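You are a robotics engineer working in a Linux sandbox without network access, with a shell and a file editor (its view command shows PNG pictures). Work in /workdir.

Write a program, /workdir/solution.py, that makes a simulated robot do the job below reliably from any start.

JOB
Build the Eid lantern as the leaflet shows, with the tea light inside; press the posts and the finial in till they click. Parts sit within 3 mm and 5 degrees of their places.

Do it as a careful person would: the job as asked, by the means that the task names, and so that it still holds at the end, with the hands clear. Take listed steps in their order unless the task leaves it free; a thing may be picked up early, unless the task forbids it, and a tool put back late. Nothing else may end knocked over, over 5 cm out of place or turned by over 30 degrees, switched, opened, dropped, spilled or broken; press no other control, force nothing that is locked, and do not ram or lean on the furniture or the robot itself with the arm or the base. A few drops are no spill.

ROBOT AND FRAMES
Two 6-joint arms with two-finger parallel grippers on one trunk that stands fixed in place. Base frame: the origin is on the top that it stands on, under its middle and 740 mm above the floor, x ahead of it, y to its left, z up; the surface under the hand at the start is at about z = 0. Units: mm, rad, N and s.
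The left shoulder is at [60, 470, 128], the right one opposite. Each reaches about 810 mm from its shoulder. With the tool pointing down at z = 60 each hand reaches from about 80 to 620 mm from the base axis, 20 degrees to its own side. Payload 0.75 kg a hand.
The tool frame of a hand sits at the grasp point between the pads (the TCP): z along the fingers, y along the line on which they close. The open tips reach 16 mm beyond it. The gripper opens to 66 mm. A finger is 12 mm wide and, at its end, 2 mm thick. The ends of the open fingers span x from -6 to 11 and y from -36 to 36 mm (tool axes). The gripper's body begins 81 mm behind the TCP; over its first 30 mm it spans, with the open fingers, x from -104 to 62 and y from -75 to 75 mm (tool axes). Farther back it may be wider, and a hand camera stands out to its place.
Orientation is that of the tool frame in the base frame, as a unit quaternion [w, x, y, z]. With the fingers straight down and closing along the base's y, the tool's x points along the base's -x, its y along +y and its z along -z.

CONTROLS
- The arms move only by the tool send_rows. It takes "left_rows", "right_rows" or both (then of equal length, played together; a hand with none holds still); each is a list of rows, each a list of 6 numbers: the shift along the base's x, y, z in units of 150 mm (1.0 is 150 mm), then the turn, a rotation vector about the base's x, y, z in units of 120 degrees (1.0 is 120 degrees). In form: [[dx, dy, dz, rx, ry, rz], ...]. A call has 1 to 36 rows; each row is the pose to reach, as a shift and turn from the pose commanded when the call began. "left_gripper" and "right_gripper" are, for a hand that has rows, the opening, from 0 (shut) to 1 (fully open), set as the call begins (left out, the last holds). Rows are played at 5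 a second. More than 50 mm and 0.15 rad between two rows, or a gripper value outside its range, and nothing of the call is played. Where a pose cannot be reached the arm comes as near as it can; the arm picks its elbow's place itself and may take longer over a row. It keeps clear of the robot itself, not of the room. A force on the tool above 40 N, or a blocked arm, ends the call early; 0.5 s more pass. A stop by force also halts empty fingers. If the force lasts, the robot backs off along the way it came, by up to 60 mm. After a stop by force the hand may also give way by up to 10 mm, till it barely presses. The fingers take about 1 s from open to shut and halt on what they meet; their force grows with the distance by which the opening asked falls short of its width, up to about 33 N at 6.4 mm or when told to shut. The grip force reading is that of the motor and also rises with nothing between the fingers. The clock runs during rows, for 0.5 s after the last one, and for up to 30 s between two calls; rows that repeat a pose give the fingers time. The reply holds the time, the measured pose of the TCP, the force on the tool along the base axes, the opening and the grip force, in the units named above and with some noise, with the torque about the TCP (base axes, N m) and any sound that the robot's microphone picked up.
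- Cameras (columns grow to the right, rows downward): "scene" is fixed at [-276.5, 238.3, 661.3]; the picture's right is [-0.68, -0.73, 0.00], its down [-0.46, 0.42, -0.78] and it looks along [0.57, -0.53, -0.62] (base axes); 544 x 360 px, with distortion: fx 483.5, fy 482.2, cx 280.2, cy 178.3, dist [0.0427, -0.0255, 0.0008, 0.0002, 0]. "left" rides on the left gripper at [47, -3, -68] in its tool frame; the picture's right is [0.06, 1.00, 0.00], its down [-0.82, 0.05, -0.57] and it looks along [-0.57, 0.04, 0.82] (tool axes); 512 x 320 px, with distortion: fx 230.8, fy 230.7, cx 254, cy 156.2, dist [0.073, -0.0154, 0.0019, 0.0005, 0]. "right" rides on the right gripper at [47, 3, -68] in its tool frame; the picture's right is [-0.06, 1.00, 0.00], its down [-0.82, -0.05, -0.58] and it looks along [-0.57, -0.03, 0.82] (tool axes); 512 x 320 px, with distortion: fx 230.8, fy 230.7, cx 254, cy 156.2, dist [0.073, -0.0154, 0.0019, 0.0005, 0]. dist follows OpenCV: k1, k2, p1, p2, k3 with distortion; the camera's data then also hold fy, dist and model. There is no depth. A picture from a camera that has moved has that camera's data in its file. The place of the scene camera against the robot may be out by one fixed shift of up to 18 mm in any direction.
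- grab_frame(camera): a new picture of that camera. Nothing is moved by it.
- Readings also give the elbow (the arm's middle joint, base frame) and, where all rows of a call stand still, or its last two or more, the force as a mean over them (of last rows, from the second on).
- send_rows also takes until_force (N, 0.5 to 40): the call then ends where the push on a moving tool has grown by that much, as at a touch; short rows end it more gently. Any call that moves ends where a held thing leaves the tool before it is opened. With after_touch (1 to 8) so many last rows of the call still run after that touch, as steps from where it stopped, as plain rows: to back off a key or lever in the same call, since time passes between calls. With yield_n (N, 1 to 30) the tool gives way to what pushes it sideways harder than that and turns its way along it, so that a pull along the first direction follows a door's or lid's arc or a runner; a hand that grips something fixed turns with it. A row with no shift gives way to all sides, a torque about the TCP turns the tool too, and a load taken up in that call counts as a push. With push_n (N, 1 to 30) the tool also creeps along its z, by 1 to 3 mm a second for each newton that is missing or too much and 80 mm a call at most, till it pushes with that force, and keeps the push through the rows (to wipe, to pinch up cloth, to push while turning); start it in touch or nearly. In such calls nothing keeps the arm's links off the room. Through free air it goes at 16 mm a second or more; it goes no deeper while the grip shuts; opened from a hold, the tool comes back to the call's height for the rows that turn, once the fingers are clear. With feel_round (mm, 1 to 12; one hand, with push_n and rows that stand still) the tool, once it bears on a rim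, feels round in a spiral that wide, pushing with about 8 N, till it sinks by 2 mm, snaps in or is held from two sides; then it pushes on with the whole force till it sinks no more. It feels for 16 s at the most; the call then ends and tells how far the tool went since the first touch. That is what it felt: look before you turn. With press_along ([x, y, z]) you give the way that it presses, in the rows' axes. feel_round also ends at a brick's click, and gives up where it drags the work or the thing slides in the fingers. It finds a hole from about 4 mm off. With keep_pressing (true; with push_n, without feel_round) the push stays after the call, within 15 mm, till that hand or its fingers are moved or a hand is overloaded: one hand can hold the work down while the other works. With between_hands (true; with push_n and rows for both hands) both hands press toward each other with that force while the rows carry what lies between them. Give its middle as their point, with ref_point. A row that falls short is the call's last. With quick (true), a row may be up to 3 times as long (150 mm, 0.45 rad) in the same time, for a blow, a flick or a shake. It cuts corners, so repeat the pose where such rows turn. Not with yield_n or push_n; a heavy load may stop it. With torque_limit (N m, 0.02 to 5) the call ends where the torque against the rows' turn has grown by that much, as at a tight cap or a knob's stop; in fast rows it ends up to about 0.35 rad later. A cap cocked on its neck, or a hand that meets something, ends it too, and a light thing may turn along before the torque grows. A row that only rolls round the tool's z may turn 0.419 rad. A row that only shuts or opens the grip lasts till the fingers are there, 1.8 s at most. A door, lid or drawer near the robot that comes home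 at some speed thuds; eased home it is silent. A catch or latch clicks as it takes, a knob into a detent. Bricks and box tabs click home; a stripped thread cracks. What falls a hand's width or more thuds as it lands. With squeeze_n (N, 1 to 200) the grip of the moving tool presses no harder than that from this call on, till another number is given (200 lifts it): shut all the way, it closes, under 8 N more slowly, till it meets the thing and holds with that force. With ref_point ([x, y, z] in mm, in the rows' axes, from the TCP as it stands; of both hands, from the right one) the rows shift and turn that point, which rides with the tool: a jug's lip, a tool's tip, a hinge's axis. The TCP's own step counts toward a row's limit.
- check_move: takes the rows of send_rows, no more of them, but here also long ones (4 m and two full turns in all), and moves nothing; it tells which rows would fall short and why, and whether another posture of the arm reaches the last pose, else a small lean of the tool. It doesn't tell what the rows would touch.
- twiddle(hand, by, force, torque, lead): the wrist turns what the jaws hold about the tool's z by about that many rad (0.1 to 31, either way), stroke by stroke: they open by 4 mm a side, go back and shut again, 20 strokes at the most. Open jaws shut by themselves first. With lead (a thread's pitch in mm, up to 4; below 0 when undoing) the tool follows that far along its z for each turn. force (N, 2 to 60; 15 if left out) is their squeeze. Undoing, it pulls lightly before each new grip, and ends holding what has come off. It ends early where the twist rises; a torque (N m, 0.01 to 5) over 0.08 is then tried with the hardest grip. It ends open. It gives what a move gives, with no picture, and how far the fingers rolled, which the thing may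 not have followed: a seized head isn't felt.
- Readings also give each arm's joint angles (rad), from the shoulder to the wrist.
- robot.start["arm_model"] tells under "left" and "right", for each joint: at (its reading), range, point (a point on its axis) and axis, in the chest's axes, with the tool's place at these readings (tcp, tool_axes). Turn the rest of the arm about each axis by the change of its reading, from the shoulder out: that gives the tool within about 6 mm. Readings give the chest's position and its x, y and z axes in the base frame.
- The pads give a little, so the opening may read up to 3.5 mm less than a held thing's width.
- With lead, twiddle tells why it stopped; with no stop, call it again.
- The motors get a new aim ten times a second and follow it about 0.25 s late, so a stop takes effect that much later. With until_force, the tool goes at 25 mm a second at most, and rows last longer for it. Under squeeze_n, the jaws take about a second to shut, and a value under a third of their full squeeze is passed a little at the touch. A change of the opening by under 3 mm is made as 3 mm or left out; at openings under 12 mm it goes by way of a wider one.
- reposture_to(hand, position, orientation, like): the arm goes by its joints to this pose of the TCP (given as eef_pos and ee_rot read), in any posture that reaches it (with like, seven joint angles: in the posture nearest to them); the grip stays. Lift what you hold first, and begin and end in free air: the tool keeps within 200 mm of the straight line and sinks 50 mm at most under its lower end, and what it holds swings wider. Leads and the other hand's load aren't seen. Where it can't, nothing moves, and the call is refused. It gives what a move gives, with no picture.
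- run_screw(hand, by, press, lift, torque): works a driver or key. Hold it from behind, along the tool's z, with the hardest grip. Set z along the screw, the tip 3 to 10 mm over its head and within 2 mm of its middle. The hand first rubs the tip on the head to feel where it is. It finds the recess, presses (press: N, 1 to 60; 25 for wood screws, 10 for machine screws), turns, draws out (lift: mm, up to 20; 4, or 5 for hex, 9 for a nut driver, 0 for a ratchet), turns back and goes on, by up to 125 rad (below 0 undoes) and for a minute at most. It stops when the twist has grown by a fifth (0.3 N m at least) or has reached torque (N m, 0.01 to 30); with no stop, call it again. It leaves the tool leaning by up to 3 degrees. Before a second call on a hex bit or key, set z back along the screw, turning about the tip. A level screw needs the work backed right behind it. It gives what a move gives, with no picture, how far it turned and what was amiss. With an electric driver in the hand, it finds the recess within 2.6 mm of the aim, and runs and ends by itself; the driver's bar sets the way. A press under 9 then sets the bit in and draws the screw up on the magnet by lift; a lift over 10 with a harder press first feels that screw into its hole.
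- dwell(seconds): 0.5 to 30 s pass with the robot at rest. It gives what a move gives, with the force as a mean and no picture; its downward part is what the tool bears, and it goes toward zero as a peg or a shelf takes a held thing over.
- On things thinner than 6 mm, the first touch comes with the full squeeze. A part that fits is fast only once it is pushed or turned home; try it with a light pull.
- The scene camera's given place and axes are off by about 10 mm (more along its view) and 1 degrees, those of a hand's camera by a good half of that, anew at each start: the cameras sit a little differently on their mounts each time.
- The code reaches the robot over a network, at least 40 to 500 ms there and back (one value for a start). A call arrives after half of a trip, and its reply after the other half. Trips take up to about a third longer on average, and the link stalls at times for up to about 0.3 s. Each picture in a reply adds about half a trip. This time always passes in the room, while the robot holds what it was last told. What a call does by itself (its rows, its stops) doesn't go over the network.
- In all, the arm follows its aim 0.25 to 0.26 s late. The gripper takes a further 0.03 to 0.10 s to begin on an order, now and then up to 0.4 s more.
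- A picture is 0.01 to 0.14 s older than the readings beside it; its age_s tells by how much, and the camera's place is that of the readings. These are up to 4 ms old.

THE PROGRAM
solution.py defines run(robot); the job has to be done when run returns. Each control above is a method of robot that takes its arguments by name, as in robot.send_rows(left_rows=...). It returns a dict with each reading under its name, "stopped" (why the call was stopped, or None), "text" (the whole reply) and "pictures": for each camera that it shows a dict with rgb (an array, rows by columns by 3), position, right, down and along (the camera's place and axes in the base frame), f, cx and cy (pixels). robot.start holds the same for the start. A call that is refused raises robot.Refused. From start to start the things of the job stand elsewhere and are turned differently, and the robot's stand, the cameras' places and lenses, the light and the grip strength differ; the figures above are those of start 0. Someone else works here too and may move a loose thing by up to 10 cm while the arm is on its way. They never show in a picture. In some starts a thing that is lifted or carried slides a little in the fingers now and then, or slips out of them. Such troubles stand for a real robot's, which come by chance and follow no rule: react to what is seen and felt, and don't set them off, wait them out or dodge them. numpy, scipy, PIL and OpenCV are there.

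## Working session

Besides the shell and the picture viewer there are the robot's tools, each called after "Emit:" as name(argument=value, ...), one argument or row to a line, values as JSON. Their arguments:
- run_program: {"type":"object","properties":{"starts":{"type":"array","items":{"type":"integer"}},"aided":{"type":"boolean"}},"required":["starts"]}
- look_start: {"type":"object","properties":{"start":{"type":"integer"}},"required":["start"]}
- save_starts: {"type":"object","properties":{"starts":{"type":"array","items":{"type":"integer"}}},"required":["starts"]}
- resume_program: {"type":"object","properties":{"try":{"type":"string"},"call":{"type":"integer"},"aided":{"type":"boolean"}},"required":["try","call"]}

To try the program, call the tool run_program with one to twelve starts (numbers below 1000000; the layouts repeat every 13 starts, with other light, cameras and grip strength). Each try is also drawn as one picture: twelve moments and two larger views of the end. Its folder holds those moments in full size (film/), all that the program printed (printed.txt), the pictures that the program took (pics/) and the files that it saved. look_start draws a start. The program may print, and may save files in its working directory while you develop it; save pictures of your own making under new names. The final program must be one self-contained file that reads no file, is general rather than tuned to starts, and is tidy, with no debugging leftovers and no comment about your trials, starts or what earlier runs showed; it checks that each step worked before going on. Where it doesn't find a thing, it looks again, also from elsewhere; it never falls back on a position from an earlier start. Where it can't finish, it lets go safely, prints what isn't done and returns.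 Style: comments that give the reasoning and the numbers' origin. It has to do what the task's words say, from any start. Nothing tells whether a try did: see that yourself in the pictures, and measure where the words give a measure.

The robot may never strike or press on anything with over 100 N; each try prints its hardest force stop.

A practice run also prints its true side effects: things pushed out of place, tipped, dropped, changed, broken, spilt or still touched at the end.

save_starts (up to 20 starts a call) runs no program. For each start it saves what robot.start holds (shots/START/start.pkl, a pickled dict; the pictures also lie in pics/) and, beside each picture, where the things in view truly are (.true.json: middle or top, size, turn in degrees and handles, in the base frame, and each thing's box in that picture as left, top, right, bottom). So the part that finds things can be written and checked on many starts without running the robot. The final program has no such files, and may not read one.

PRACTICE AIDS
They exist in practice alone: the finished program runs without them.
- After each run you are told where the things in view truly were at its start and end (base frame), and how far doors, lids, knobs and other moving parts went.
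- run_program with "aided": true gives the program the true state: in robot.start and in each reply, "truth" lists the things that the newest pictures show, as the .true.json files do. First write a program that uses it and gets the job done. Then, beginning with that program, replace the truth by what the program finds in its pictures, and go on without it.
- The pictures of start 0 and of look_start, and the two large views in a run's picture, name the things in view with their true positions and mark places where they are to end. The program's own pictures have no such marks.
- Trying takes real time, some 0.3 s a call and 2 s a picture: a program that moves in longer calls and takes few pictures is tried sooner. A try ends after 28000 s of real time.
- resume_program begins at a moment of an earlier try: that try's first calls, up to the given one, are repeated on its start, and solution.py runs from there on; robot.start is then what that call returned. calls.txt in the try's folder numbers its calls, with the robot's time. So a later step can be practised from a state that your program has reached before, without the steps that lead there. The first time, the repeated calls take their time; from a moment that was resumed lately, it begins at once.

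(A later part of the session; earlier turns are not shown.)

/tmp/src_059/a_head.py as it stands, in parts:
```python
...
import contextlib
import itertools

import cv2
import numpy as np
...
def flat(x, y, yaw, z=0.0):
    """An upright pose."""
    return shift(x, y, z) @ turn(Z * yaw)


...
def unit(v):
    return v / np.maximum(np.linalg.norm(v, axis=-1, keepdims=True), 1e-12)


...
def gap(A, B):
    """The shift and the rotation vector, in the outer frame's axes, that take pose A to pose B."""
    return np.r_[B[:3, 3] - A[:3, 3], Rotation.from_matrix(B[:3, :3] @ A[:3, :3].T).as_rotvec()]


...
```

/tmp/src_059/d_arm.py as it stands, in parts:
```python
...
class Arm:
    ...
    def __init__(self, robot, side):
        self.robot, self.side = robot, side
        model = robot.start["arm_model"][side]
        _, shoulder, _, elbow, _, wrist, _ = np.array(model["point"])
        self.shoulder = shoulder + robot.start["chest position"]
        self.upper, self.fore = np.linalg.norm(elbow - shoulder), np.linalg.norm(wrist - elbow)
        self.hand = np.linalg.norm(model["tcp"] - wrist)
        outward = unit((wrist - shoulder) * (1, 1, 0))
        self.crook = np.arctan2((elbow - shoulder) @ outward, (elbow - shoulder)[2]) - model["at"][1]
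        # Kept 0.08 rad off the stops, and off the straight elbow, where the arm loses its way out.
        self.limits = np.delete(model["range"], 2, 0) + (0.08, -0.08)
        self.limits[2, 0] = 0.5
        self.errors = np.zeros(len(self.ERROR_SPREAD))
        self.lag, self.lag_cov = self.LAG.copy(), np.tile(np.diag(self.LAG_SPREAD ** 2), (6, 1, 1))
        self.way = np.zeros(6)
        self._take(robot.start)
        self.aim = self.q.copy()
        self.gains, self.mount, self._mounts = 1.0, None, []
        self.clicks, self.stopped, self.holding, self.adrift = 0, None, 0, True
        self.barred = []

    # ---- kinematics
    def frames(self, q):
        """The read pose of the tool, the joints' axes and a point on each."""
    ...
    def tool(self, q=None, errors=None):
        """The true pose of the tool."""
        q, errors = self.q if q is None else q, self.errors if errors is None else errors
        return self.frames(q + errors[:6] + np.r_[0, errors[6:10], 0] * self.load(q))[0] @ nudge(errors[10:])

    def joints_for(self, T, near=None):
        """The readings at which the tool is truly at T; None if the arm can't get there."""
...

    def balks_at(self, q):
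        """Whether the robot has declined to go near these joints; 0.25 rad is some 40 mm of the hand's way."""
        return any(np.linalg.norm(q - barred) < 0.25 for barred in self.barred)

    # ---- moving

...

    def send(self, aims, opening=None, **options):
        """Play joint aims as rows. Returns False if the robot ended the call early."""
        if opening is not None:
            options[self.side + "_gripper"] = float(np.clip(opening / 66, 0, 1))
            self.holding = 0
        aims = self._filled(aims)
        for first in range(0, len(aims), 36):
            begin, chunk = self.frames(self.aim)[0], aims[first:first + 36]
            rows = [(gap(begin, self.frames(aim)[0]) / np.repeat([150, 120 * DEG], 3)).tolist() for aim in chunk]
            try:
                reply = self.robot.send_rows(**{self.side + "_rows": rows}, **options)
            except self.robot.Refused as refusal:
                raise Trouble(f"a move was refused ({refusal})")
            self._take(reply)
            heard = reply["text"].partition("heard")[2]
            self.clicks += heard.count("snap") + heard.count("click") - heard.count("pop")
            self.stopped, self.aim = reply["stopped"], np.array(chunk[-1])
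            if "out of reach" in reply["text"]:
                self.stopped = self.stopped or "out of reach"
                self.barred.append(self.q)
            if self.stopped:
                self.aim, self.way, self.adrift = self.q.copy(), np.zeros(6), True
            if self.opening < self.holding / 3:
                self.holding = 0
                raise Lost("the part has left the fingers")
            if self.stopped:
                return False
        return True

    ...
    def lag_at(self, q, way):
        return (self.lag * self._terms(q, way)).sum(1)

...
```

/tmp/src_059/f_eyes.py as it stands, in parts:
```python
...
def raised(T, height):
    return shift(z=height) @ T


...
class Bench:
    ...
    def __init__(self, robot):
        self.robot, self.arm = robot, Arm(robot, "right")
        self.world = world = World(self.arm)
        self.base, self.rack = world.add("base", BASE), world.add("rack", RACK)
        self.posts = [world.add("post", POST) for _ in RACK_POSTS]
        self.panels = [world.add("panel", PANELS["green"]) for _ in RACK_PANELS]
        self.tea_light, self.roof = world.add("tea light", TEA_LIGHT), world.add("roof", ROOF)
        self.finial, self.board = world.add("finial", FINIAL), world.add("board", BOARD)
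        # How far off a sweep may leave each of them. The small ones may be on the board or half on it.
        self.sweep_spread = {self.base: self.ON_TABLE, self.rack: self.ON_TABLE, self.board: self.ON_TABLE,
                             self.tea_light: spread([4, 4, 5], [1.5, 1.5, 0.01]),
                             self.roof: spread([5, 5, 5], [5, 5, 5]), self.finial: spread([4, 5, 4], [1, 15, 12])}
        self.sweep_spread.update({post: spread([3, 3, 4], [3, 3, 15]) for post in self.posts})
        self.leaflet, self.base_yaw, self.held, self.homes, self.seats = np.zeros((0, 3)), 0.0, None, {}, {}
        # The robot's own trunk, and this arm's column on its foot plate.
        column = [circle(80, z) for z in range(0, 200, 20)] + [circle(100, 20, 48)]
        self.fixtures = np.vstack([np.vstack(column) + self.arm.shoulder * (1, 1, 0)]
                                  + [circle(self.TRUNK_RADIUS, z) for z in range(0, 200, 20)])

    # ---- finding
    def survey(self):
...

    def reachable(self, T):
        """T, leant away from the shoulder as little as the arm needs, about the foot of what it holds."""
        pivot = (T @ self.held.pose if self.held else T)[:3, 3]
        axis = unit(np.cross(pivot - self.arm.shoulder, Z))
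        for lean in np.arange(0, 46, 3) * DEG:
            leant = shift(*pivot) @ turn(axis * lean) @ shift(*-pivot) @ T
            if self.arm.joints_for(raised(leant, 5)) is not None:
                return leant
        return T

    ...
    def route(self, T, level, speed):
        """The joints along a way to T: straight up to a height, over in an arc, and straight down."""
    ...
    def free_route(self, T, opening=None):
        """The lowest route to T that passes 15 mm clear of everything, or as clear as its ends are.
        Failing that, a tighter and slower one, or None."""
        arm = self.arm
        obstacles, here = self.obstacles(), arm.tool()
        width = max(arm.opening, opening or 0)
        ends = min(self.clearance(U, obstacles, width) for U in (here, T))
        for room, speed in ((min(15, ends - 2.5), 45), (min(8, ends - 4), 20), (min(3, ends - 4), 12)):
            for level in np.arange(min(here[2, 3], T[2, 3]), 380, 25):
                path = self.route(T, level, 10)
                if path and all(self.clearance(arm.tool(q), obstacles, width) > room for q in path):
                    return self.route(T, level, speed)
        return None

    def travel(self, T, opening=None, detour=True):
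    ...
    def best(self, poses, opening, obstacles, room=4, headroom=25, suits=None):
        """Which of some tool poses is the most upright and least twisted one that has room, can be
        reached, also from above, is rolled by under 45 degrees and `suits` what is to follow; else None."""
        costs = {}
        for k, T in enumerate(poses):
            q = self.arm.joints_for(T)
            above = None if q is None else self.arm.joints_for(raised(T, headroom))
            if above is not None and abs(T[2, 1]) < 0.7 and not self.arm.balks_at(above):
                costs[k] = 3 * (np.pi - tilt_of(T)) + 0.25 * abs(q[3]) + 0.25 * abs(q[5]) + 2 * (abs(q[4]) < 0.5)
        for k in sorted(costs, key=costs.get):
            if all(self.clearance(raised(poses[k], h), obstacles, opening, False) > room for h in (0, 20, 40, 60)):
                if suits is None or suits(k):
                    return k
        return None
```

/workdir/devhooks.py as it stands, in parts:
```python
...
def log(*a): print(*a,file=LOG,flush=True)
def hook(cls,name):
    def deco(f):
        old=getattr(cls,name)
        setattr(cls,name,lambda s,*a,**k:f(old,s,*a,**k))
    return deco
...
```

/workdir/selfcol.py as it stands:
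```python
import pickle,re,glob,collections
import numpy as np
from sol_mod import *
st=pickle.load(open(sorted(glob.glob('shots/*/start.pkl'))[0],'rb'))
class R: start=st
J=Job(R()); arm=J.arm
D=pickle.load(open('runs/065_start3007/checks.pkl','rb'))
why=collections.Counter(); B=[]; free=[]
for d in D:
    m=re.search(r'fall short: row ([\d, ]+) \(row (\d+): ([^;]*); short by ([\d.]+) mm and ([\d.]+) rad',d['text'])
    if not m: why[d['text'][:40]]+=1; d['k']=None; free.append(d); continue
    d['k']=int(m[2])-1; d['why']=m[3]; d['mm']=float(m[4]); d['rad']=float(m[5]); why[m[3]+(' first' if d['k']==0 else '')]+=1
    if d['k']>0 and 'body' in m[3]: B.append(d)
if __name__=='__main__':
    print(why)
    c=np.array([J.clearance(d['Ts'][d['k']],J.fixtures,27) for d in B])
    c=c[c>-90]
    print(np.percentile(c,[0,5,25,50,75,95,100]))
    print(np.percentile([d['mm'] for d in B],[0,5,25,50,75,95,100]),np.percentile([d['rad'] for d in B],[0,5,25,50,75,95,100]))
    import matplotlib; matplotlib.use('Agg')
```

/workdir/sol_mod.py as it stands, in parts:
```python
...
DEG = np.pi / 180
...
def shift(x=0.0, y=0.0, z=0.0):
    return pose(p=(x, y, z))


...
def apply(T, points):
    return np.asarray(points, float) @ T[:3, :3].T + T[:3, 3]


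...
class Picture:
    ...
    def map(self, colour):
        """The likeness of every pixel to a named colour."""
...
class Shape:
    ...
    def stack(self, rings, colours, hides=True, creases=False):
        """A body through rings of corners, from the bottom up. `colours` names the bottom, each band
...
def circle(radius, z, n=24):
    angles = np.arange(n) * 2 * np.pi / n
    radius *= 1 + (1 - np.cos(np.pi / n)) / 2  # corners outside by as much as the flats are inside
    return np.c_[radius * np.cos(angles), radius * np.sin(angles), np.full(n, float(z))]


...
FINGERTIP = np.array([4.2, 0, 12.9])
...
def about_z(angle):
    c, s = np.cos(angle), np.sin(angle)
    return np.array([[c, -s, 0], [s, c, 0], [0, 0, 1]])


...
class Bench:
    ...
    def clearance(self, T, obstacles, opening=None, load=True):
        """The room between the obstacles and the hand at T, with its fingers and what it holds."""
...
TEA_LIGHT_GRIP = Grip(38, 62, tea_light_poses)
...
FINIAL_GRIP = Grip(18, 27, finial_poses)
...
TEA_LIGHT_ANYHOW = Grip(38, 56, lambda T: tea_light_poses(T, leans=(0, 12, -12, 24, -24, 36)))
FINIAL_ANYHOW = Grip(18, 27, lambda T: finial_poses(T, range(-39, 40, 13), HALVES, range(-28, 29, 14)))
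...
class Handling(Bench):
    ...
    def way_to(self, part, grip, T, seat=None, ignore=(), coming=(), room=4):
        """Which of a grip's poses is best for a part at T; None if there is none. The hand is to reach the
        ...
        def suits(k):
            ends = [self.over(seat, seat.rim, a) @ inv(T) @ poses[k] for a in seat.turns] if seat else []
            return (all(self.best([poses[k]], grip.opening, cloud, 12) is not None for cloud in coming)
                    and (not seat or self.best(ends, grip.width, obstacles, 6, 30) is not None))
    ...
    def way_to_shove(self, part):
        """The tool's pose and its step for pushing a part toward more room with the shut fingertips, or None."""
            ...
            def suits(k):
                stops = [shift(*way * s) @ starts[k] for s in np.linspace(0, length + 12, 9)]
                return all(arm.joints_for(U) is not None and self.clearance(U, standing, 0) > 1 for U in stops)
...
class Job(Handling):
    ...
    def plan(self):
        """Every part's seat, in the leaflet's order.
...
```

```bash
cd /workdir && cat > selfcol2.py <<'E'
from selfcol import *
from scipy.optimize import least_squares
np.set_printoptions(precision=1,suppress=True,linewidth=200)
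S=arm.shoulder*(1,1,0)
T=np.array([shift(*(about_z(d['az'])[:,0]*(d['mm']-1.5)-S))@d['Ts'][d['k']] for d in B])
Q=np.array([d['qs'][d['k']] for d in B])
z=np.array([d['z'] for d in B]); h=np.array([d['heading'] for d in B]); lean=np.array([d['lean'] for d in B]); roll=np.array([d['roll'] for d in B]); az=np.array([d['az'] for d in B])
r=np.linalg.norm(np.array([apply(t,FINGERTIP) for t in T])[:,:2],axis=1)
if __name__=='__main__':
    for sel,name in ((abs(lean)<12*DEG,'upright'),(lean>25*DEG,'lean+'),(lean<-25*DEG,'lean-')):
        k=np.flatnonzero(sel&(roll==0)); k=k[np.argsort(h[k])]
        print(name)
        for i in k[::2]: print('  h %4.0f lean %3.0f z %2d az %3.0f r %3.0f  model %4.0f  q'%(h[i]/DEG,lean[i]/DEG,z[i],az[i]/DEG,r[i],J.clearance(shift(*S)@T[i],J.fixtures,27)),Q[i])
E
python3 selfcol2.py
```

```text
upright
  h -172 lean  -5 z 10 az   7 r 176  model  -18  q [ 0.1 -0.4  2.7  0.   0.7  3. ]
  h -152 lean   9 z  5 az  98 r 148  model  -21  q [ 1.8 -0.3  2.7 -0.1  0.9  2.8]
  h -149 lean   5 z  5 az -17 r 152  model  -26  q [-0.3 -0.4  2.7 -0.1  0.9  2.7]
  h -146 lean  -8 z 90 az  80 r 119  model  -11  q [ 1.2 -0.9  2.7  0.1  1.3  2.3]
  h -138 lean   8 z 60 az  39 r 140  model  -14  q [ 0.8 -0.5  2.6 -0.1  1.2  2.6]
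  h -131 lean -11 z 60 az  70 r 138  model  -16  q [ 0.9 -0.8  2.7  0.2  1.1  1.9]
  h -123 lean  -3 z 30 az  71 r 153  model  -25  q [ 1.1 -0.5  2.7  0.1  0.9  2. ]
  h -117 lean   4 z 60 az -47 r 145  model  -10  q [-0.8 -0.6  2.7 -0.1  1.1  2.1]
  h -113 lean   1 z 30 az  -0 r 155  model  -13  q [-0.  -0.5  2.7 -0.   0.9  2. ]
  h -101 lean   8 z 60 az  32 r 143  model  -10  q [ 0.7 -0.6  2.7 -0.1  1.1  2. ]
  h  -99 lean  -2 z 10 az -44 r 157  model   -4  q [-0.8 -0.4  2.7  0.   0.8  1.6]
  h  -97 lean   9 z  5 az -41 r 158  model   -2  q [-0.5 -0.4  2.7 -0.2  0.8  2. ]
  h  -95 lean  11 z  5 az  84 r 179  model   16  q [ 1.7 -0.3  2.7 -0.3  0.8  2. ]
  h  -91 lean  -9 z 60 az -27 r 145  model   -8  q [-0.7 -0.6  2.7  0.2  1.1  1.3]
  h  -84 lean  -1 z 60 az  59 r 138  model   -6  q [ 1.  -0.7  2.7  0.   1.1  1.4]
  h  -79 lean   3 z 10 az  14 r 159  model   -3  q [ 0.3 -0.4  2.7 -0.1  0.8  1.5]
  h  -77 lean  -8 z 30 az  81 r 144  model  -16  q [ 1.2 -0.5  2.7  0.2  1.   1. ]
  h  -77 lean  -1 z 30 az  -1 r 147  model  -13  q [-0.1 -0.5  2.7  0.   1.   1.3]
  h  -73 lean  -5 z 90 az  66 r 107  model   -7  q [ 1.  -0.8  2.6  0.1  1.4  1.1]
  h  -70 lean   6 z 60 az  15 r 143  model  -10  q [ 0.4 -0.7  2.7 -0.1  1.1  1.4]
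  h  -68 lean   5 z 60 az -12 r 142  model   -9  q [-0.1 -0.7  2.7 -0.1  1.1  1.3]
  h  -64 lean   1 z 30 az  80 r 149  model  -18  q [ 1.4 -0.5  2.7 -0.   0.9  1.1]
  h  -53 lean   7 z 90 az  64 r 101  model  -16  q [ 1.3 -1.   2.7 -0.1  1.4  1.2]
  h  -48 lean   2 z  5 az  20 r 160  model  -13  q [ 0.4 -0.4  2.7 -0.   0.8  0.9]
  h  -37 lean  12 z  5 az  91 r 167  model  -22  q [ 1.8 -0.5  2.8 -0.2  0.7  1. ]
  h  -24 lean   1 z  5 az -20 r 154  model   -7  q [-0.4 -0.4  2.8 -0.   0.8  0.4]
  h  -18 lean  -6 z 10 az  22 r 135  model   -7  q [ 0.3 -0.4  2.7  0.   0.9  0.2]
  h   -4 lean  -8 z 90 az  66 r 101  model  -13  q [ 1.1 -0.7  2.6  0.   1.4  0. ]
  h   -1 lean   3 z 60 az  64 r 122  model  -17  q [ 1.1 -0.8  2.7 -0.   1.1  0. ]
  h    9 lean   2 z  5 az -21 r 142  model  -11  q [-0.4 -0.5  2.8  0.   0.8 -0.2]
  h   12 lean   9 z 10 az -17 r 157  model  -14  q [-0.3 -0.5  2.8  0.1  0.7 -0.3]
  h   19 lean  -5 z  5 az  21 r 143  model   -3  q [ 0.4 -0.4  2.7 -0.   0.9 -0.3]
  h   20 lean  -5 z 60 az  98 r 129  model  -11  q [ 1.8 -0.6  2.6 -0.   1.2 -0.3]
  h   21 lean -10 z 30 az  32 r 129  model   -8  q [ 0.7 -0.4  2.7 -0.1  1.1 -0.2]
  h   25 lean   2 z 30 az  50 r 140  model  -20  q [ 0.9 -0.6  2.7  0.   0.9 -0.5]
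  h   30 lean   5 z 90 az   4 r 109  model  -13  q [-0.  -0.9  2.7  0.   1.3 -0.6]
  h   41 lean   5 z 60 az  13 r 140  model   -9  q [ 0.2 -0.7  2.7  0.1  1.1 -0.8]
  h   44 lean  -0 z  5 az -19 r 157  model  -11  q [-0.3 -0.4  2.7 -0.   0.8 -0.7]
  h   53 lean -11 z 30 az -23 r 148  model   -6  q [-0.2 -0.4  2.6 -0.1  1.  -0.6]
  h   63 lean   9 z 30 az  89 r 154  model  -16  q [ 1.3 -0.5  2.7  0.2  0.9 -1.4]
  h   65 lean   1 z 30 az -28 r 161  model   -8  q [-0.5 -0.5  2.7  0.   0.9 -1.1]
  h   68 lean  -3 z 90 az -17 r 127  model    3  q [-0.2 -0.8  2.6 -0.   1.3 -1.1]
  h   71 lean   9 z  5 az  19 r 158  model   -8  q [ 0.1 -0.4  2.8  0.2  0.8 -1.6]
  h   74 lean   4 z 30 az  51 r 157  model   -7  q [ 0.8 -0.5  2.7  0.1  0.9 -1.4]
  h   90 lean  -6 z 90 az  -9 r 125  model   -1  q [ 0.1 -0.8  2.6 -0.1  1.3 -1.3]
  h   95 lean   6 z 90 az  36 r  91  model   -2  q [ 0.4 -0.9  2.7  0.1  1.4 -1.9]
  h  112 lean  -9 z 10 az  66 r 152  model  -14  q [ 1.4 -0.5  2.8 -0.2  0.8 -1.6]
  h  127 lean   4 z 10 az -24 r 164  model  -16  q [-0.5 -0.4  2.7  0.1  0.9 -2.3]
  h  137 lean  -6 z 10 az  24 r 170  model  -24  q [ 0.5 -0.4  2.7 -0.1  0.8 -2.2]
  h  139 lean   0 z  5 az   3 r 157  model  -29  q [ 0.1 -0.4  2.8  0.   0.8 -2.4]
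  h  150 lean -11 z 90 az   7 r 119  model  -13  q [ 0.4 -1.   2.7 -0.1  1.3 -2.3]
  h  154 lean   3 z 60 az -34 r 140  model   -9  q [-0.6 -0.6  2.6  0.   1.2 -2.7]
  h  164 lean   6 z  5 az -45 r 141  model  -25  q [-0.8 -0.4  2.7  0.   0.9 -2.9]
lean+
  h -156 lean  25 z 10 az  93 r 126  model   -8  q [ 1.8 -0.2  2.6 -0.1  1.1  3. ]
  h -146 lean  34 z 60 az  26 r 132  model   10  q [ 0.7 -0.2  2.5 -0.2  1.4  2.9]
  h -139 lean  32 z 60 az  30 r 133  model    4  q [ 0.8 -0.2  2.5 -0.2  1.4  2.8]
  h -133 lean  39 z  5 az  93 r 130  model  -99  q [ 2.   0.   2.5 -0.3  1.2  2.9]
  h -130 lean  40 z 30 az  60 r 124  model   -7  q [ 1.5 -0.1  2.5 -0.3  1.3  2.9]
  h -125 lean  39 z  5 az  62 r 124  model  -99  q [ 1.6  0.   2.6 -0.3  1.2  2.9]
  h -112 lean  33 z 10 az  79 r 150  model   -5  q [ 1.9 -0.1  2.6 -0.4  1.1  2.7]
  h -107 lean  40 z  5 az -44 r 155  model  -99  q [-0.2  0.   2.6 -0.5  1.2  2.8]
  h -105 lean  40 z 10 az  51 r 149  model   -4  q [ 1.5 -0.   2.6 -0.5  1.2  2.8]
  h  -95 lean  33 z 30 az  14 r 150  model   -6  q [ 0.9 -0.2  2.6 -0.5  1.2  2.6]
  h  -92 lean  33 z 10 az -47 r 176  model   15  q [-0.2 -0.1  2.6 -0.5  1.1  2.6]
  h  -84 lean  33 z 10 az -31 r 183  model   20  q [ 0.1 -0.1  2.6 -0.6  1.   2.5]
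  h  -82 lean  33 z 60 az -46 r 152  model   -5  q [-0.1 -0.4  2.6 -0.5  1.3  2.4]
  h  -71 lean  44 z  5 az -27 r 200  model  -99  q [ 0.3  0.   2.6 -0.8  1.   2.6]
  h  -67 lean  44 z  5 az  17 r 209  model  -99  q [ 1.   0.   2.7 -0.9  1.   2.6]
  h  -61 lean  44 z 60 az   7 r 164  model  -12  q [ 1.1 -0.4  2.7 -0.7  1.3  2.4]
  h  -57 lean  40 z 60 az   7 r 159  model  -22  q [ 1.  -0.5  2.8 -0.7  1.2  2.3]
  h  -48 lean  40 z 60 az  12 r 169  model  -29  q [ 1.1 -0.6  2.8 -0.7  1.2  2.2]
  h  -38 lean  28 z  5 az -10 r 203  model  -16  q [ 0.3 -0.4  2.8 -0.8  0.6  1.8]
  h  -34 lean  35 z 30 az  38 r 186  model  -38  q [ 1.4 -0.6  2.9 -0.9  0.8  1.9]
  h  -32 lean  37 z 30 az -38 r 192  model  -40  q [ 0.  -0.6  2.9 -0.9  0.8  1.9]
  h  -22 lean  30 z 10 az  54 r 188  model  -38  q [ 1.3 -0.6  2.9 -0.8  0.5  1.5]
  h  -13 lean  40 z 90 az  12 r 149  model  -25  q [ 1.3 -1.2  2.9 -0.7  1.4  1.5]
  h    5 lean  30 z 60 az  41 r 153  model  -28  q [ 0.5 -1.1  2.9  0.2  0.9 -0.4]
  h   18 lean  38 z 10 az  91 r 204  model  -46  q [ 1.1 -0.5  3.   1.3  0.5 -1.9]
  h   23 lean  44 z 30 az   7 r 211  model  -43  q [-0.5 -0.5  3.   1.2  0.7 -2.1]
  h   27 lean  41 z 10 az  48 r 213  model  -33  q [ 0.2 -0.3  2.9  1.4  0.6 -2.3]
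  h   32 lean  45 z 90 az -32 r 166  model  -26  q [-1.7 -0.8  2.9  0.8  1.3 -2. ]
  h   35 lean  44 z 60 az   8 r 168  model  -46  q [-0.9 -0.7  2.9  0.8  1.2 -2.1]
  h   50 lean  33 z 90 az  44 r 132  model  -14  q [-0.2 -0.8  2.8  0.6  1.4 -2. ]
  h   54 lean  39 z 60 az   1 r 160  model  -24  q [-0.9 -0.5  2.8  0.7  1.2 -2.2]
  h   59 lean  29 z 90 az -32 r 132  model  -15  q [-1.4 -0.8  2.7  0.5  1.4 -2. ]
  h   67 lean  44 z 60 az   2 r 166  model   -4  q [-0.9 -0.3  2.7  0.7  1.3 -2.5]
  h   70 lean  37 z 30 az  19 r 159  model   -9  q [-0.5 -0.3  2.8  0.6  1.1 -2.5]
  h   76 lean  36 z 10 az  -3 r 198  model   27  q [-0.7 -0.1  2.6  0.7  1.  -2.5]
  h   97 lean  35 z 60 az  76 r 134  model  -12  q [ 0.6 -0.3  2.6  0.4  1.4 -2.6]
  h  101 lean  38 z 90 az  18 r 127  model    4  q [-0.4 -0.4  2.5  0.4  1.5 -2.6]
  h  105 lean  40 z 10 az -42 r 142  model   -5  q [-1.4 -0.   2.6  0.4  1.2 -2.8]
  h  109 lean  37 z 90 az -12 r 129  model    9  q [-0.8 -0.3  2.5  0.4  1.5 -2.6]
  h  112 lean  41 z  5 az  32 r 142  model  -99  q [-0.   0.   2.6  0.4  1.2 -2.8]
  h  117 lean  35 z 60 az  -1 r 133  model   -2  q [-0.6 -0.3  2.5  0.3  1.4 -2.7]
  h  120 lean  44 z  5 az -39 r 133  model  -99  q [-1.3  0.1  2.5  0.3  1.2 -2.9]
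  h  131 lean  40 z 10 az -38 r 131  model   -1  q [-1.1  0.   2.5  0.3  1.2 -2.9]
lean-
  h -158 lean -27 z 60 az  84 r 191  model  -38  q [ 1.1 -0.8  2.8  0.5  0.8  2.1]
  h -151 lean -41 z 30 az  30 r 251  model  -15  q [ 0.  -0.3  2.8  1.3  0.6  1. ]
  h -149 lean -44 z 10 az  83 r 250  model  -99  q [ 0.9 -0.1  2.9  1.5  0.7  0.6]
  h -144 lean -31 z 30 az  77 r 230  model  -12  q [ 0.9 -0.4  2.8  0.8  0.7  1.4]
  h -134 lean -38 z 30 az   9 r 199  model  -11  q [-0.6 -0.4  2.8  0.9  0.9  0.9]
  h -129 lean -34 z 90 az -18 r 136  model  -24  q [-1.4 -0.8  2.8  0.6  1.4  1.1]
  h -127 lean -28 z 60 az  44 r 164  model  -23  q [ 0.1 -0.6  2.8  0.6  1.1  1.3]
  h -112 lean -29 z 90 az  73 r 116  model  -11  q [ 0.4 -0.7  2.7  0.4  1.4  0.9]
  h -107 lean -43 z 60 az  91 r 150  model   -8  q [ 0.6 -0.3  2.7  0.6  1.3  0.6]
  h  -93 lean -25 z 60 az  87 r 134  model  -13  q [ 0.9 -0.5  2.7  0.4  1.2  0.8]
  h  -89 lean -28 z 90 az  95 r 126  model   -6  q [ 1.  -0.6  2.6  0.4  1.4  0.7]
  h  -81 lean -41 z  5 az  46 r 160  model  -99  q [0.1 0.1 2.6 0.5 1.1 0.4]
  h  -77 lean -32 z 30 az -21 r 149  model    3  q [-1.  -0.2  2.6  0.4  1.2  0.5]
  h  -70 lean -37 z 60 az -23 r 139  model   10  q [-1.  -0.2  2.5  0.4  1.4  0.4]
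  h  -65 lean -31 z 10 az  64 r 142  model    3  q [ 0.6 -0.1  2.6  0.3  1.1  0.4]
  h  -57 lean -33 z 90 az -28 r 129  model   15  q [-1.  -0.3  2.5  0.3  1.5  0.4]
  h  -52 lean -30 z 30 az -20 r 136  model    8  q [-0.8 -0.1  2.5  0.3  1.2  0.3]
  h  -47 lean -38 z 60 az -49 r 129  model   20  q [-1.3 -0.1  2.5  0.2  1.4  0.3]
  h  -43 lean -34 z 30 az  13 r 123  model    9  q [-0.1 -0.1  2.5  0.2  1.3  0.2]
  h  -27 lean -35 z 30 az  90 r 114  model    9  q [ 1.3 -0.1  2.5  0.1  1.3  0.1]
  h  -24 lean -28 z 10 az -12 r 123  model    4  q [-0.4 -0.1  2.6  0.1  1.1  0.2]
  h  -20 lean -32 z 30 az  -6 r 121  model    7  q [-0.3 -0.1  2.5  0.1  1.3  0.1]
  h  -10 lean -30 z 30 az -26 r 123  model   10  q [-0.5 -0.1  2.5  0.   1.3  0.1]
  h   -8 lean -43 z  5 az  -1 r 104  model  -99  q [-0.1  0.1  2.5  0.   1.3  0. ]
  h   -1 lean -30 z 60 az  45 r 123  model   17  q [ 0.8 -0.2  2.5  0.   1.4  0. ]
  h    3 lean -40 z 30 az  -5 r 116  model   18  q [-0.1  0.   2.5 -0.   1.4 -0. ]
  h   10 lean -44 z 90 az -11 r 112  model   21  q [-0.1 -0.1  2.4 -0.   1.6 -0.1]
  h   12 lean -30 z 90 az -39 r 117  model    4  q [-0.6 -0.3  2.4 -0.1  1.5 -0.1]
  h   16 lean -25 z 60 az -41 r 127  model    9  q [-0.6 -0.3  2.5 -0.1  1.4 -0.1]
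  h   18 lean -41 z 10 az  73 r 104  model  -99  q [ 1.5  0.1  2.5 -0.1  1.3 -0.1]
  h   31 lean -33 z  5 az  69 r 110  model   -0  q [ 1.5 -0.   2.6 -0.2  1.2 -0.2]
  h   50 lean -38 z 10 az  69 r 119  model    4  q [ 1.7  0.   2.6 -0.3  1.2 -0.2]
  h   55 lean -44 z  5 az -43 r 131  model  -99  q [-0.2  0.1  2.5 -0.3  1.2 -0.2]
  h   56 lean -25 z 90 az -41 r 129  model   11  q [-0.3 -0.4  2.5 -0.2  1.4 -0.5]
  h   57 lean -36 z 60 az -16 r 131  model   11  q [ 0.2 -0.2  2.5 -0.3  1.4 -0.4]
  h   67 lean -42 z 90 az  59 r 121  model    9  q [ 1.7 -0.2  2.5 -0.3  1.6 -0.4]
  h   69 lean -28 z  5 az  38 r 147  model    3  q [ 1.2 -0.1  2.6 -0.4  1.  -0.5]
  h   74 lean -44 z 30 az  61 r 128  model    4  q [ 1.8 -0.   2.6 -0.4  1.3 -0.3]
  h   77 lean -41 z  5 az  31 r 146  model  -99  q [ 1.2  0.1  2.6 -0.5  1.2 -0.3]
  h   79 lean -38 z 30 az  68 r 144  model   -0  q [ 1.9 -0.1  2.6 -0.4  1.2 -0.4]
  h  105 lean -26 z 30 az  46 r 155  model   -8  q [ 1.5 -0.4  2.7 -0.5  1.  -0.9]
  h  107 lean -28 z 10 az  -7 r 195  model   24  q [ 0.4 -0.2  2.7 -0.6  0.9 -0.9]
  h  142 lean -32 z 60 az -26 r 173  model  -42  q [ 0.3 -0.7  2.8 -0.7  1.  -1.4]
  h  145 lean -37 z 90 az  11 r 157  model  -33  q [ 1.3 -0.9  2.8 -0.7  1.3 -1.3]
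  h  150 lean -39 z 60 az -35 r 238  model  -20  q [-0.1 -0.5  2.8 -0.9  0.7 -1.4]
  h  154 lean -32 z 90 az  21 r 147  model  -26  q [ 1.3 -1.   2.8 -0.6  1.3 -1.6]
```

```bash
cd /workdir && cat > selfcol3.py <<'E'
from selfcol2 import *
import sys
def cyl(P,R,H):
    a=np.hypot(P[...,0],P[...,1])-R; b=P[...,2]-H
    return np.hypot(np.maximum(a,0),np.maximum(b,0))+np.minimum(np.maximum(a,b),0)
def dist(x,T,nc,soft=0):
    c=x[:2*nc].reshape(-1,2); s=x[2*nc:].reshape(-1,4)
    P=np.einsum('nij,kj->nki',T[:,:3,:3],s[:,:3])+T[:,None,:3,3]
    d=np.stack([cyl(P,*k)-s[:,3] for k in c],-1).reshape(len(T),-1)
    if soft: m=d.min(1); return m-soft*np.log(np.exp(-(d-m[:,None])/soft).sum(1))
    return d.min(1)
if __name__=='__main__':
  rng=np.random.default_rng(int(sys.argv[1]))
  for trial in range(3):
    s0=np.array([(0,0,0,15),(0,0,-40,25),(0,55,-85,25),(0,-55,-85,25),(50,0,-80,30),(-70,0,-100,25),(0,0,-130,40),(0,0,-200,35),(0,25,-50,20),(0,-25,-50,20),(-50,40,-100,20),(-50,-40,-100,20)],float)
    x=np.r_[100,20,70,80,50,150,(s0+rng.normal(0,6,s0.shape)).ravel()]; x0=x.copy()
    for soft in (6,3,1,0.3):
        x=least_squares(lambda x:np.r_[dist(x,T,3,soft),0.02*(x-x0)],x,loss='soft_l1',f_scale=2,max_nfev=40).x
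    e=dist(x,T,3); print(np.percentile(e,[0,1,5,25,50,75,95,99,100]),e.std()); print(x[:6]); print(x[6:].reshape(-1,4))
    for a in range(-50,100,15): k=(az>a*DEG)&(az<(a+15)*DEG); print(a,e[k].mean().round(1),e[k].std().round(1),end=' | ')
    print()
E
time python3 selfcol3.py 0
```

```text
[-22.6 -14.4  -8.4  -2.4   0.1   2.    6.3   8.2  12. ] 4.367470927804713
[ 91.4  39.4 159.7 126.3  97.3 175.7]
[[   1.3    0.4    7.   -31.2]
 [  -0.1   12.   -29.2  -25. ]
 [   7.2   53.7  -83.6  -25.6]
 [   5.9  -61.2  -81.1  -29.2]
 [  41.3    0.2  -78.9  -31. ]
 [ -88.7    1.9 -121.3  -19. ]
 [   1.7   16.3 -124.1   -8.2]
 [  10.2   -1.9 -171.5  -11.4]
 [   0.1   14.7  -46.2  -18.9]
 [  -0.8   -9.5  -39.1  -16.9]
 [ -18.5   43.3  -92.9  -17.6]
 [  -4.2  -35.1  -84.8  -20.4]]
-50 1.0 3.9 | -35 1.7 3.4 | -20 -0.4 4.0 | -5 -0.8 4.5 | 10 0.3 3.2 | 25 0.5 4.2 | 40 0.1 3.6 | 55 -3.3 5.5 | 70 -2.4 4.5 | 85 -0.8 3.9 | 
[-22.1 -14.8  -7.8  -2.4   0.2   1.8   6.2   8.7  10.9] 4.3617257217521725
[ 90.4  34.8 150.6 117.6  89.3 164. ]
[[   1.6    0.6    6.9  -22.4]
 [  -4.8   -2.6  -39.5   -6.1]
 [   6.9   51.6  -85.6  -14.7]
 [   9.9  -60.8  -79.4  -21.6]
 [  51.7    0.8  -77.3  -27.9]
 [ -90.2    1.1 -119.9  -11. ]
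 [  26.3   -2.1 -125.5  -17.8]
 [ -16.2   -8.2 -179.3    9.4]
 [   1.1   14.8  -43.1  -10.8]
 [   4.   -17.3  -43.4  -13.5]
 [ -23.1   28.8 -104.1    2.4]
 [ -17.7  -56.2  -77.6  -23.6]]
-50 0.9 3.6 | -35 1.9 3.8 | -20 -0.4 4.1 | -5 -1.2 4.5 | 10 0.4 3.4 | 25 0.4 4.0 | 40 0.1 3.5 | 55 -3.2 5.6 | 70 -2.4 4.2 | 85 -0.8 4.0 | 
[-21.7 -14.3  -8.3  -2.3   0.2   1.9   6.3   9.5  12.1] 4.361081972460367
[100.1  19.9 140.9 108.6  80.9 155.7]
[[   1.6    0.2    6.1  -12.6]
 [  -2.    14.3  -32.    -4.4]
 [   9.7   58.3  -83.8  -10.9]
 [   9.7  -61.6  -79.8  -12.5]
 [  47.5   -0.4  -77.4  -16.7]
 [ -87.1    2.4 -121.1    0.2]
 [   8.2   14.6 -127.     7.2]
 [  19.5    0.7 -179.7    7.6]
 [  20.8   31.   -45.7  -19.2]
 [  -0.5  -10.6  -39.3    1.1]
 [ -20.5   36.8  -97.7    6.2]
 [ -16.1  -57.3  -77.6  -14. ]]
-50 0.7 3.9 | -35 1.9 3.7 | -20 -0.4 4.0 | -5 -1.1 4.3 | 10 0.3 3.3 | 25 0.8 4.2 | 40 -0.1 3.7 | 55 -3.0 5.6 | 70 -2.2 4.3 | 85 -0.8 4.0 | 
real	0m39.273s
user	1m8.976s
sys	0m0.156s
```

```bash
cd /workdir && cp -r src /tmp/src_062 && cat ed.py && python3 - <<'E'
import re
def sub(f,a,b):
    s=open(f).read(); assert s.count(a)==1,(f,a,s.count(a)); open(f,'w').write(s.replace(a,b))
A='src/d_arm.py'; F='src/f_eyes.py'
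sub('src/a_head.py','import itertools\n','import itertools\nimport re\n')
sub(A,'''        self.barred = []
''','')
sub(A,'''    def balks_at(self, q):
        """Whether the robot has declined to go near these joints; 0.25 rad is some 40 mm of the hand's way."""
        return any(np.linalg.norm(q - barred) < 0.25 for barred in self.barred)

''','')
sub(A,'''            begin, chunk = self.frames(self.aim)[0], aims[first:first + 36]
            rows = [(gap(begin, self.frames(aim)[0]) / np.repeat([150, 120 * DEG], 3)).tolist() for aim in chunk]
            try:
                reply = self.robot.send_rows(**{self.side + "_rows": rows}, **options)
''','''            chunk = aims[first:first + 36]
            try:
                reply = self.robot.send_rows(**self._rows(chunk), **options)
''')
sub(A,'''                self.barred.append(self.q)
''','')
sub(A,'''    def send(self, aims, opening=None, **options):
''','''    def _rows(self, aims):
        begin, units = self.frames(self.aim)[0], np.repeat([150, 120 * DEG], 3)
        return {self.side + "_rows": [(gap(begin, self.frames(aim)[0]) / units).tolist() for aim in aims]}

    def balks(self, path, passing=0):
        """Whether the robot says that it would fall short on a way of joints, after the first `passing` of them."""
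        aims = [q - self.lag_at(q, np.zeros(6)) for q in path]
        try:
            short = self.robot.check_move(**self._rows(aims))["text"].partition("(")[0]
        except self.robot.Refused:
            return False
        return any(int(row) > passing for row in re.findall(r"\\d+", short))

    def send(self, aims, opening=None, **options):
''')
sub(F,'''        self.fixtures = np.vstack([np.vstack(column) + self.arm.shoulder * (1, 1, 0)]
                                  + [circle(self.TRUNK_RADIUS, z) for z in range(0, 200, 20)])
''','''        trunk = [circle(self.TRUNK_RADIUS, z) for z in range(0, 200, 20)]
        self.fixtures = self.body = np.vstack([np.vstack(column) + self.arm.shoulder * (1, 1, 0)] + trunk)
''')
sub(F,'''    def reachable(self, T):
''','''    def near_body(self, poses):
        """The robot keeps up to 35 mm more room to its own body than this model does, so there it is asked."""
        return any(self.clearance(T, self.body, 66, False) < 35 for T in poses)

    def may_go_down(self, T, margin):
        """Whether the robot would bring the hand down to T, even if that were `margin` mm nearer to its body."""
        arm, poses = self.arm, [raised(T, h) for h in (60, 60, 30, 0)]
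        if not self.near_body(poses):
            return True
        inward = unit(min((arm.shoulder - T[:3, 3], -T[:3, 3]), key=lambda v: np.hypot(*v[:2])) * (1, 1, 0))
        stops = [arm.joints_for(self.reachable(shift(*inward * s) @ U)) for s, U in zip([-80] + [margin] * 3, poses)]
        stops = [q for q in stops if q is not None]
        # The way there is no part of the question; it only leads the joints round, 80 mm farther out.
        return not (stops and arm.balks([*np.linspace(arm.q, stops[0], 9)[1:], *stops[1:]], 8))

    def reachable(self, T):
''')
sub(F,'''                if path and all(self.clearance(arm.tool(q), obstacles, width) > room for q in path):
                    return self.route(T, level, speed)
''','''                if path and all(self.clearance(arm.tool(q), obstacles, width) > room for q in path):
                    if not (self.near_body(map(arm.tool, path)) and arm.balks(path[::-1 - len(path) // 36][::-1])):
                        return self.route(T, level, speed)
''')
sub(F,'''            if above is not None and abs(T[2, 1]) < 0.7 and not self.arm.balks_at(above):
''','''            if above is not None and abs(T[2, 1]) < 0.7:
''')
sub(F,'''                if suits is None or suits(k):
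                    return k
''','''                if (suits is None or suits(k)) and self.may_go_down(poses[k], min(room + 3, 6)):
                    return k
''')
E
cat >> devhooks.py <<'E'
@hook(Arm,'balks')
def _(old,s,path,*a):
    b=old(s,path,*a); DEV['asks']=DEV.get('asks',0)+1
    if DEV['verbose']: log('%3d %6.1f ask %s'%(s.robot.n,s.robot.t,'pose' if a else 'route'),s.tool(path[-1])[:3,3].round(),'NO '+s.robot.last['text'][28:130] if b else 'yes')
    return b
E
cat > x_check.py <<'E'
def run(robot):
    J=begin(robot); J.survey(); J.plan(); arm=J.arm; W=J.world; DEV['verbose']=False
    rng=np.random.default_rng(1)
    for t in (J.base,J.rack,J.roof,J.board): t.pose=shift(x=900)@t.pose
    for n in range(130):
        part,grip,anyhow=(J.finial,FINIAL_GRIP,FINIAL_ANYHOW) if n<100 else (J.tea_light,TEA_LIGHT_GRIP,TEA_LIGHT_ANYHOW)
        J.finial.pose=J.tea_light.pose=shift(x=1000)
        az=rng.uniform(-40,95)*DEG; r=rng.uniform(138,160); yaw=rng.uniform(-180,180)*DEG
        p=arm.shoulder[:2]+r*about_z(az)[:2,0]
        part.pose=flat(*p,yaw+az)@(shift(x=-12.6) if n<100 else np.eye(4))@part.shape.rest
        a0=DEV.get('asks',0); res='none'
        if J.way_to(part,grip,part.pose) is not None: res='regular'
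        else:
            for room in (4,1.5,-1):
                if J.way_to(part,anyhow,part.pose,room=room) is not None: res='anyhow %s'%room; break
            else:
                if J.way_to_shove(part): res='shove'
        log('CASE',part.name,'az %3.0f r %3.0f yaw %4.0f'%(az/DEG,r,yaw/DEG),res,'asks',DEV.get('asks',0)-a0)
E
./build.sh x_check.py
```

```text
def edit(p,*pairs):
    p='/workdir/'+p; s=open(p).read()
    for a,b in pairs:
        assert s.count(a)==1,(p,s.count(a),a)
        s=s.replace(a,b)
    open(p,'w').write(s)
2305 solution.py
```

Emit:
run_program(
  starts=[3007],
  aided=true,
)

```text
start 3007: the program ran to its end; ended at 453 s after 822 calls; force stops 0; side effects: none; picture: runs/066_start3007/film.png
truly, at the start (base frame, mm): lantern base middle [281.0, -191.0, 11.0], turned 177.0 degrees; green lantern panel middle [462.0, -46.0, 57.0], turned -96.0 degrees; purple lantern panel middle [428.0, -43.0, 57.0], turned -96.0 degrees; purple lantern panel middle [360.0, -36.0, 57.0], turned -96.0 degrees; green lantern panel middle [394.0, -40.0, 57.0], turned -96.0 degrees; battery tea light middle [349.0, -537.0, 18.0], turned -109.0 degrees; lantern roof middle [376.0, -325.0, 39.0], turned -88.0 degrees; lantern post middle [258.0, 2.0, 65.0], turned -96.0 degrees; lantern post middle [252.0, -54.0, 65.0], turned -96.0 degrees; lantern post middle [312.0, -4.0, 65.0], turned -96.0 degrees; lantern post middle [307.0, -59.0, 65.0], turned -96.0 degrees; crescent finial middle [203.0, -482.0, 9.0], turned 40.0 degrees; lantern parts board middle [325.0, -405.0, 10.0], turned -90.0 degrees; lantern leaflet middle [612.0, -211.0, 133.0], turned -92.0 degrees; lantern parts rack middle [349.0, -35.0, 11.0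], turned -96.0 degrees; green t-shirt middle [304.0, 208.0, 23.0], its own corners (two of the hem, then the upper outer ends) [[215.0, 188.0, 2.0], [285.0, 129.0, 15.0], [359.0, 120.0, 11.0], [269.0, 309.0, 1.0]], the middle of its top edge [411.0, 175.0, 14.0], 24% lying open
truly, at the end (base frame, mm): lantern base middle [281.0, -191.0, 11.0], turned 177.0 degrees; green lantern panel middle [462.0, -46.0, 57.0], turned -96.0 degrees; purple lantern panel middle [428.0, -43.0, 57.0], turned -96.0 degrees; purple lantern panel middle [360.0, -36.0, 57.0], turned -96.0 degrees; green lantern panel middle [394.0, -40.0, 57.0], turned -96.0 degrees; battery tea light middle [349.0, -537.0, 18.0], turned -109.0 degrees; lantern roof middle [376.0, -325.0, 39.0], turned -88.0 degrees; lantern post middle [258.0, 2.0, 65.0], turned -96.0 degrees; lantern post middle [252.0, -54.0, 65.0], turned -96.0 degrees; lantern post middle [312.0, -4.0, 65.0], turned -96.0 degrees; lantern post middle [307.0, -59.0, 65.0], turned -96.0 degrees; crescent finial middle [203.0, -482.0, 9.0], turned 40.0 degrees; lantern parts rack middle [349.0, -35.0, 11.0], turned -96.0 degrees; green t-shirt middle [304.0, 208.0, 23.0], its own corners (two of the hem, then the upper outer ends) [[215.0, 188.0, 2.0], [285.0, 129.0, 15.0], [359.0, 120.0, 11.0], [269.0, 309.0, 1.0]], the middle of its top edge [411.0, 175.0, 14.0], 24% lying open; lantern leaflet middle [612.0, -211.0, 133.0], turned -92.0 degrees; lantern parts board middle [325.0, -405.0, 10.0], turned -90.0 degrees
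```

```bash
cd /workdir && cp /tmp/cand_062.py solution.py; grep CASE runs/066_start3007/log.txt | sed 's/tea light/tea/' | sort -k2,2 -k8,8n | cut -c6- | paste - - | column -t -s$'\t'
```

```text
bash: column: command not found
```

```bash
cd /workdir && grep CASE runs/066_start3007/log.txt | sed 's/tea light/tea/' | sort -k2,2 -k8,8n | cut -c6- | awk '{printf "%-58s%s",$0,(NR%2?"":"\n")}'
```

```text
finial az  12 r 149 yaw -174 anyhow 4 asks 1              finial az  74 r 159 yaw -172 anyhow 4 asks 1              
finial az  79 r 145 yaw -172 anyhow 4 asks 1              finial az   9 r 155 yaw -170 anyhow 4 asks 1              
finial az  45 r 152 yaw -168 anyhow 4 asks 1              finial az  48 r 151 yaw -168 anyhow 4 asks 1              
finial az  53 r 149 yaw -152 anyhow 4 asks 1              finial az  12 r 138 yaw -151 anyhow 4 asks 1              
finial az  78 r 147 yaw -150 anyhow 4 asks 1              finial az  72 r 139 yaw -147 anyhow 4 asks 1              
finial az -25 r 148 yaw -147 anyhow 4 asks 1              finial az -24 r 146 yaw -146 anyhow 4 asks 1              
finial az  85 r 152 yaw -138 anyhow 4 asks 1              finial az  26 r 143 yaw -132 anyhow 4 asks 5              
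finial az  57 r 144 yaw -132 anyhow 4 asks 1              finial az  29 r 159 yaw -128 anyhow 4 asks 1              
finial az -19 r 149 yaw -128 anyhow 4 asks 1              finial az  64 r 150 yaw -126 anyhow 4 asks 1              
finial az  18 r 153 yaw -124 anyhow 4 asks 3              finial az  50 r 153 yaw -121 anyhow 4 asks 1              
finial az  62 r 139 yaw -120 anyhow 4 asks 1              finial az -34 r 142 yaw -111 shove asks 39                
finial az   6 r 150 yaw -109 anyhow 4 asks 9              finial az  61 r 148 yaw -105 anyhow 4 asks 8              
finial az  -7 r 155 yaw -104 anyhow 4 asks 4              finial az -15 r 147 yaw  -97 anyhow 1.5 asks 25           
finial az  -1 r 155 yaw  -90 anyhow 4 asks 3              finial az  94 r 143 yaw  -88 anyhow 4 asks 19             
finial az  41 r 144 yaw  -85 shove asks 57                finial az  57 r 156 yaw  -79 regular asks 1               
finial az -25 r 142 yaw  -78 shove asks 52                finial az  27 r 159 yaw  -77 regular asks 1               
finial az  28 r 155 yaw  -74 regular asks 1               finial az  90 r 147 yaw  -74 regular asks 1               
finial az   5 r 155 yaw  -71 regular asks 1               finial az  82 r 138 yaw  -71 regular asks 1               
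finial az -18 r 146 yaw  -66 anyhow -1 asks 46            finial az  90 r 155 yaw  -58 regular asks 1               
finial az -22 r 147 yaw  -58 anyhow -1 asks 28            finial az  47 r 159 yaw  -54 regular asks 1               
finial az   9 r 148 yaw  -48 regular asks 1               finial az  54 r 141 yaw  -45 anyhow -1 asks 19            
finial az   9 r 152 yaw  -43 regular asks 1               finial az -26 r 152 yaw  -43 anyhow 4 asks 3              
finial az  53 r 142 yaw  -37 anyhow 4 asks 3              finial az  21 r 141 yaw  -35 anyhow 4 asks 1              
finial az  88 r 145 yaw  -28 regular asks 1               finial az -39 r 144 yaw  -28 anyhow 4 asks 2              
finial az  58 r 152 yaw  -25 regular asks 1               finial az  17 r 153 yaw  -16 regular asks 1               
finial az -35 r 150 yaw  -15 anyhow 4 asks 1              finial az -11 r 147 yaw  -13 regular asks 1               
finial az  76 r 157 yaw  -10 regular asks 1               finial az  20 r 146 yaw   -8 regular asks 1               
finial az  90 r 141 yaw   -6 regular asks 2               finial az  44 r 153 yaw    8 regular asks 2               
finial az -30 r 159 yaw   14 regular asks 2               finial az -36 r 155 yaw   14 regular asks 1               
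finial az  90 r 154 yaw   15 regular asks 1               finial az  72 r 147 yaw   18 regular asks 1               
finial az -23 r 143 yaw   22 anyhow 4 asks 2              finial az   2 r 145 yaw   28 anyhow 4 asks 2              
finial az  81 r 147 yaw   32 regular asks 1               finial az  76 r 154 yaw   37 regular asks 1               
finial az  12 r 155 yaw   38 anyhow 4 asks 2              finial az  64 r 150 yaw   40 regular asks 1               
finial az  30 r 141 yaw   44 anyhow 4 asks 5              finial az  42 r 156 yaw   47 regular asks 1               
finial az  -3 r 138 yaw   52 anyhow 1.5 asks 10           finial az  72 r 157 yaw   58 regular asks 1               
finial az  89 r 156 yaw   62 regular asks 1               finial az -35 r 142 yaw   63 shove asks 33                
finial az -20 r 156 yaw   66 anyhow 4 asks 4              finial az  39 r 156 yaw   82 anyhow 4 asks 9              
finial az  74 r 141 yaw   84 anyhow 4 asks 9              finial az  -1 r 140 yaw   87 anyhow -1 asks 45            
finial az -13 r 144 yaw   90 shove asks 56                finial az  29 r 149 yaw   91 anyhow 4 asks 15             
finial az -13 r 160 yaw   93 anyhow 4 asks 3              finial az -30 r 144 yaw   95 shove asks 37                
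finial az  91 r 155 yaw  105 anyhow 4 asks 4              finial az  66 r 142 yaw  109 anyhow 4 asks 4              
finial az -11 r 152 yaw  110 anyhow 4 asks 9              finial az  77 r 152 yaw  112 anyhow 4 asks 4              
finial az  72 r 139 yaw  117 anyhow 4 asks 3              finial az  40 r 144 yaw  122 shove asks 73                
finial az  95 r 144 yaw  126 anyhow 4 asks 2              finial az -32 r 152 yaw  127 anyhow 4 asks 3              
finial az -14 r 140 yaw  128 shove asks 58                finial az  63 r 151 yaw  150 anyhow 4 asks 1              
finial az  65 r 151 yaw  150 anyhow 4 asks 1              finial az  69 r 155 yaw  150 anyhow 4 asks 1              
finial az -37 r 153 yaw  151 anyhow 4 asks 1              finial az   2 r 147 yaw  159 anyhow 4 asks 1              
finial az  37 r 141 yaw  163 anyhow 4 asks 1              finial az  32 r 148 yaw  165 anyhow 4 asks 1              
finial az -37 r 139 yaw  167 anyhow 4 asks 1              finial az  -3 r 142 yaw  169 anyhow 4 asks 1              
finial az  74 r 147 yaw  171 anyhow 4 asks 1              finial az  -2 r 149 yaw  173 anyhow 4 asks 1              
tea az -21 r 160 yaw -179 regular asks 1                  tea az  44 r 149 yaw -167 anyhow 4 asks 1                 
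tea az -34 r 140 yaw -151 anyhow 4 asks 1                 tea az  43 r 144 yaw -144 anyhow 4 asks 1                 
tea az -31 r 139 yaw -104 anyhow 4 asks 1                 tea az -11 r 155 yaw  -80 anyhow 4 asks 1                 
tea az  83 r 149 yaw  -71 anyhow 4 asks 1                 tea az  53 r 156 yaw  -51 anyhow 4 asks 1                 
tea az -16 r 149 yaw  -45 anyhow 4 asks 1                 tea az -13 r 148 yaw  -41 anyhow 4 asks 1                 
tea az  44 r 144 yaw  -36 anyhow 4 asks 1                 tea az -18 r 148 yaw  -22 anyhow 4 asks 1                 
tea az -13 r 143 yaw   -2 anyhow 4 asks 1                 tea az  30 r 149 yaw   15 anyhow 4 asks 1                 
tea az -12 r 146 yaw   16 anyhow 4 asks 1                 tea az  -3 r 150 yaw   21 anyhow 4 asks 1                 
tea az -32 r 146 yaw   22 anyhow 4 asks 1                 tea az  27 r 147 yaw   27 anyhow 4 asks 1                 
tea az  88 r 152 yaw   31 anyhow 4 asks 1                 tea az  72 r 142 yaw   46 anyhow 4 asks 1                 
tea az   9 r 139 yaw   50 anyhow 4 asks 1                 tea az  70 r 158 yaw   59 regular asks 1                  
tea az  45 r 146 yaw   63 anyhow 4 asks 1                 tea az  -3 r 151 yaw  110 anyhow 4 asks 1                 
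tea az  61 r 141 yaw  110 anyhow 4 asks 1                 tea az  -4 r 144 yaw  117 anyhow 4 asks 1                 
tea az  72 r 139 yaw  118 anyhow 4 asks 1                 tea az  90 r 148 yaw  121 anyhow 4 asks 1                 
tea az  18 r 141 yaw  168 anyhow 4 asks 1                 tea az  88 r 156 yaw  173 anyhow 4 asks 1                 
```

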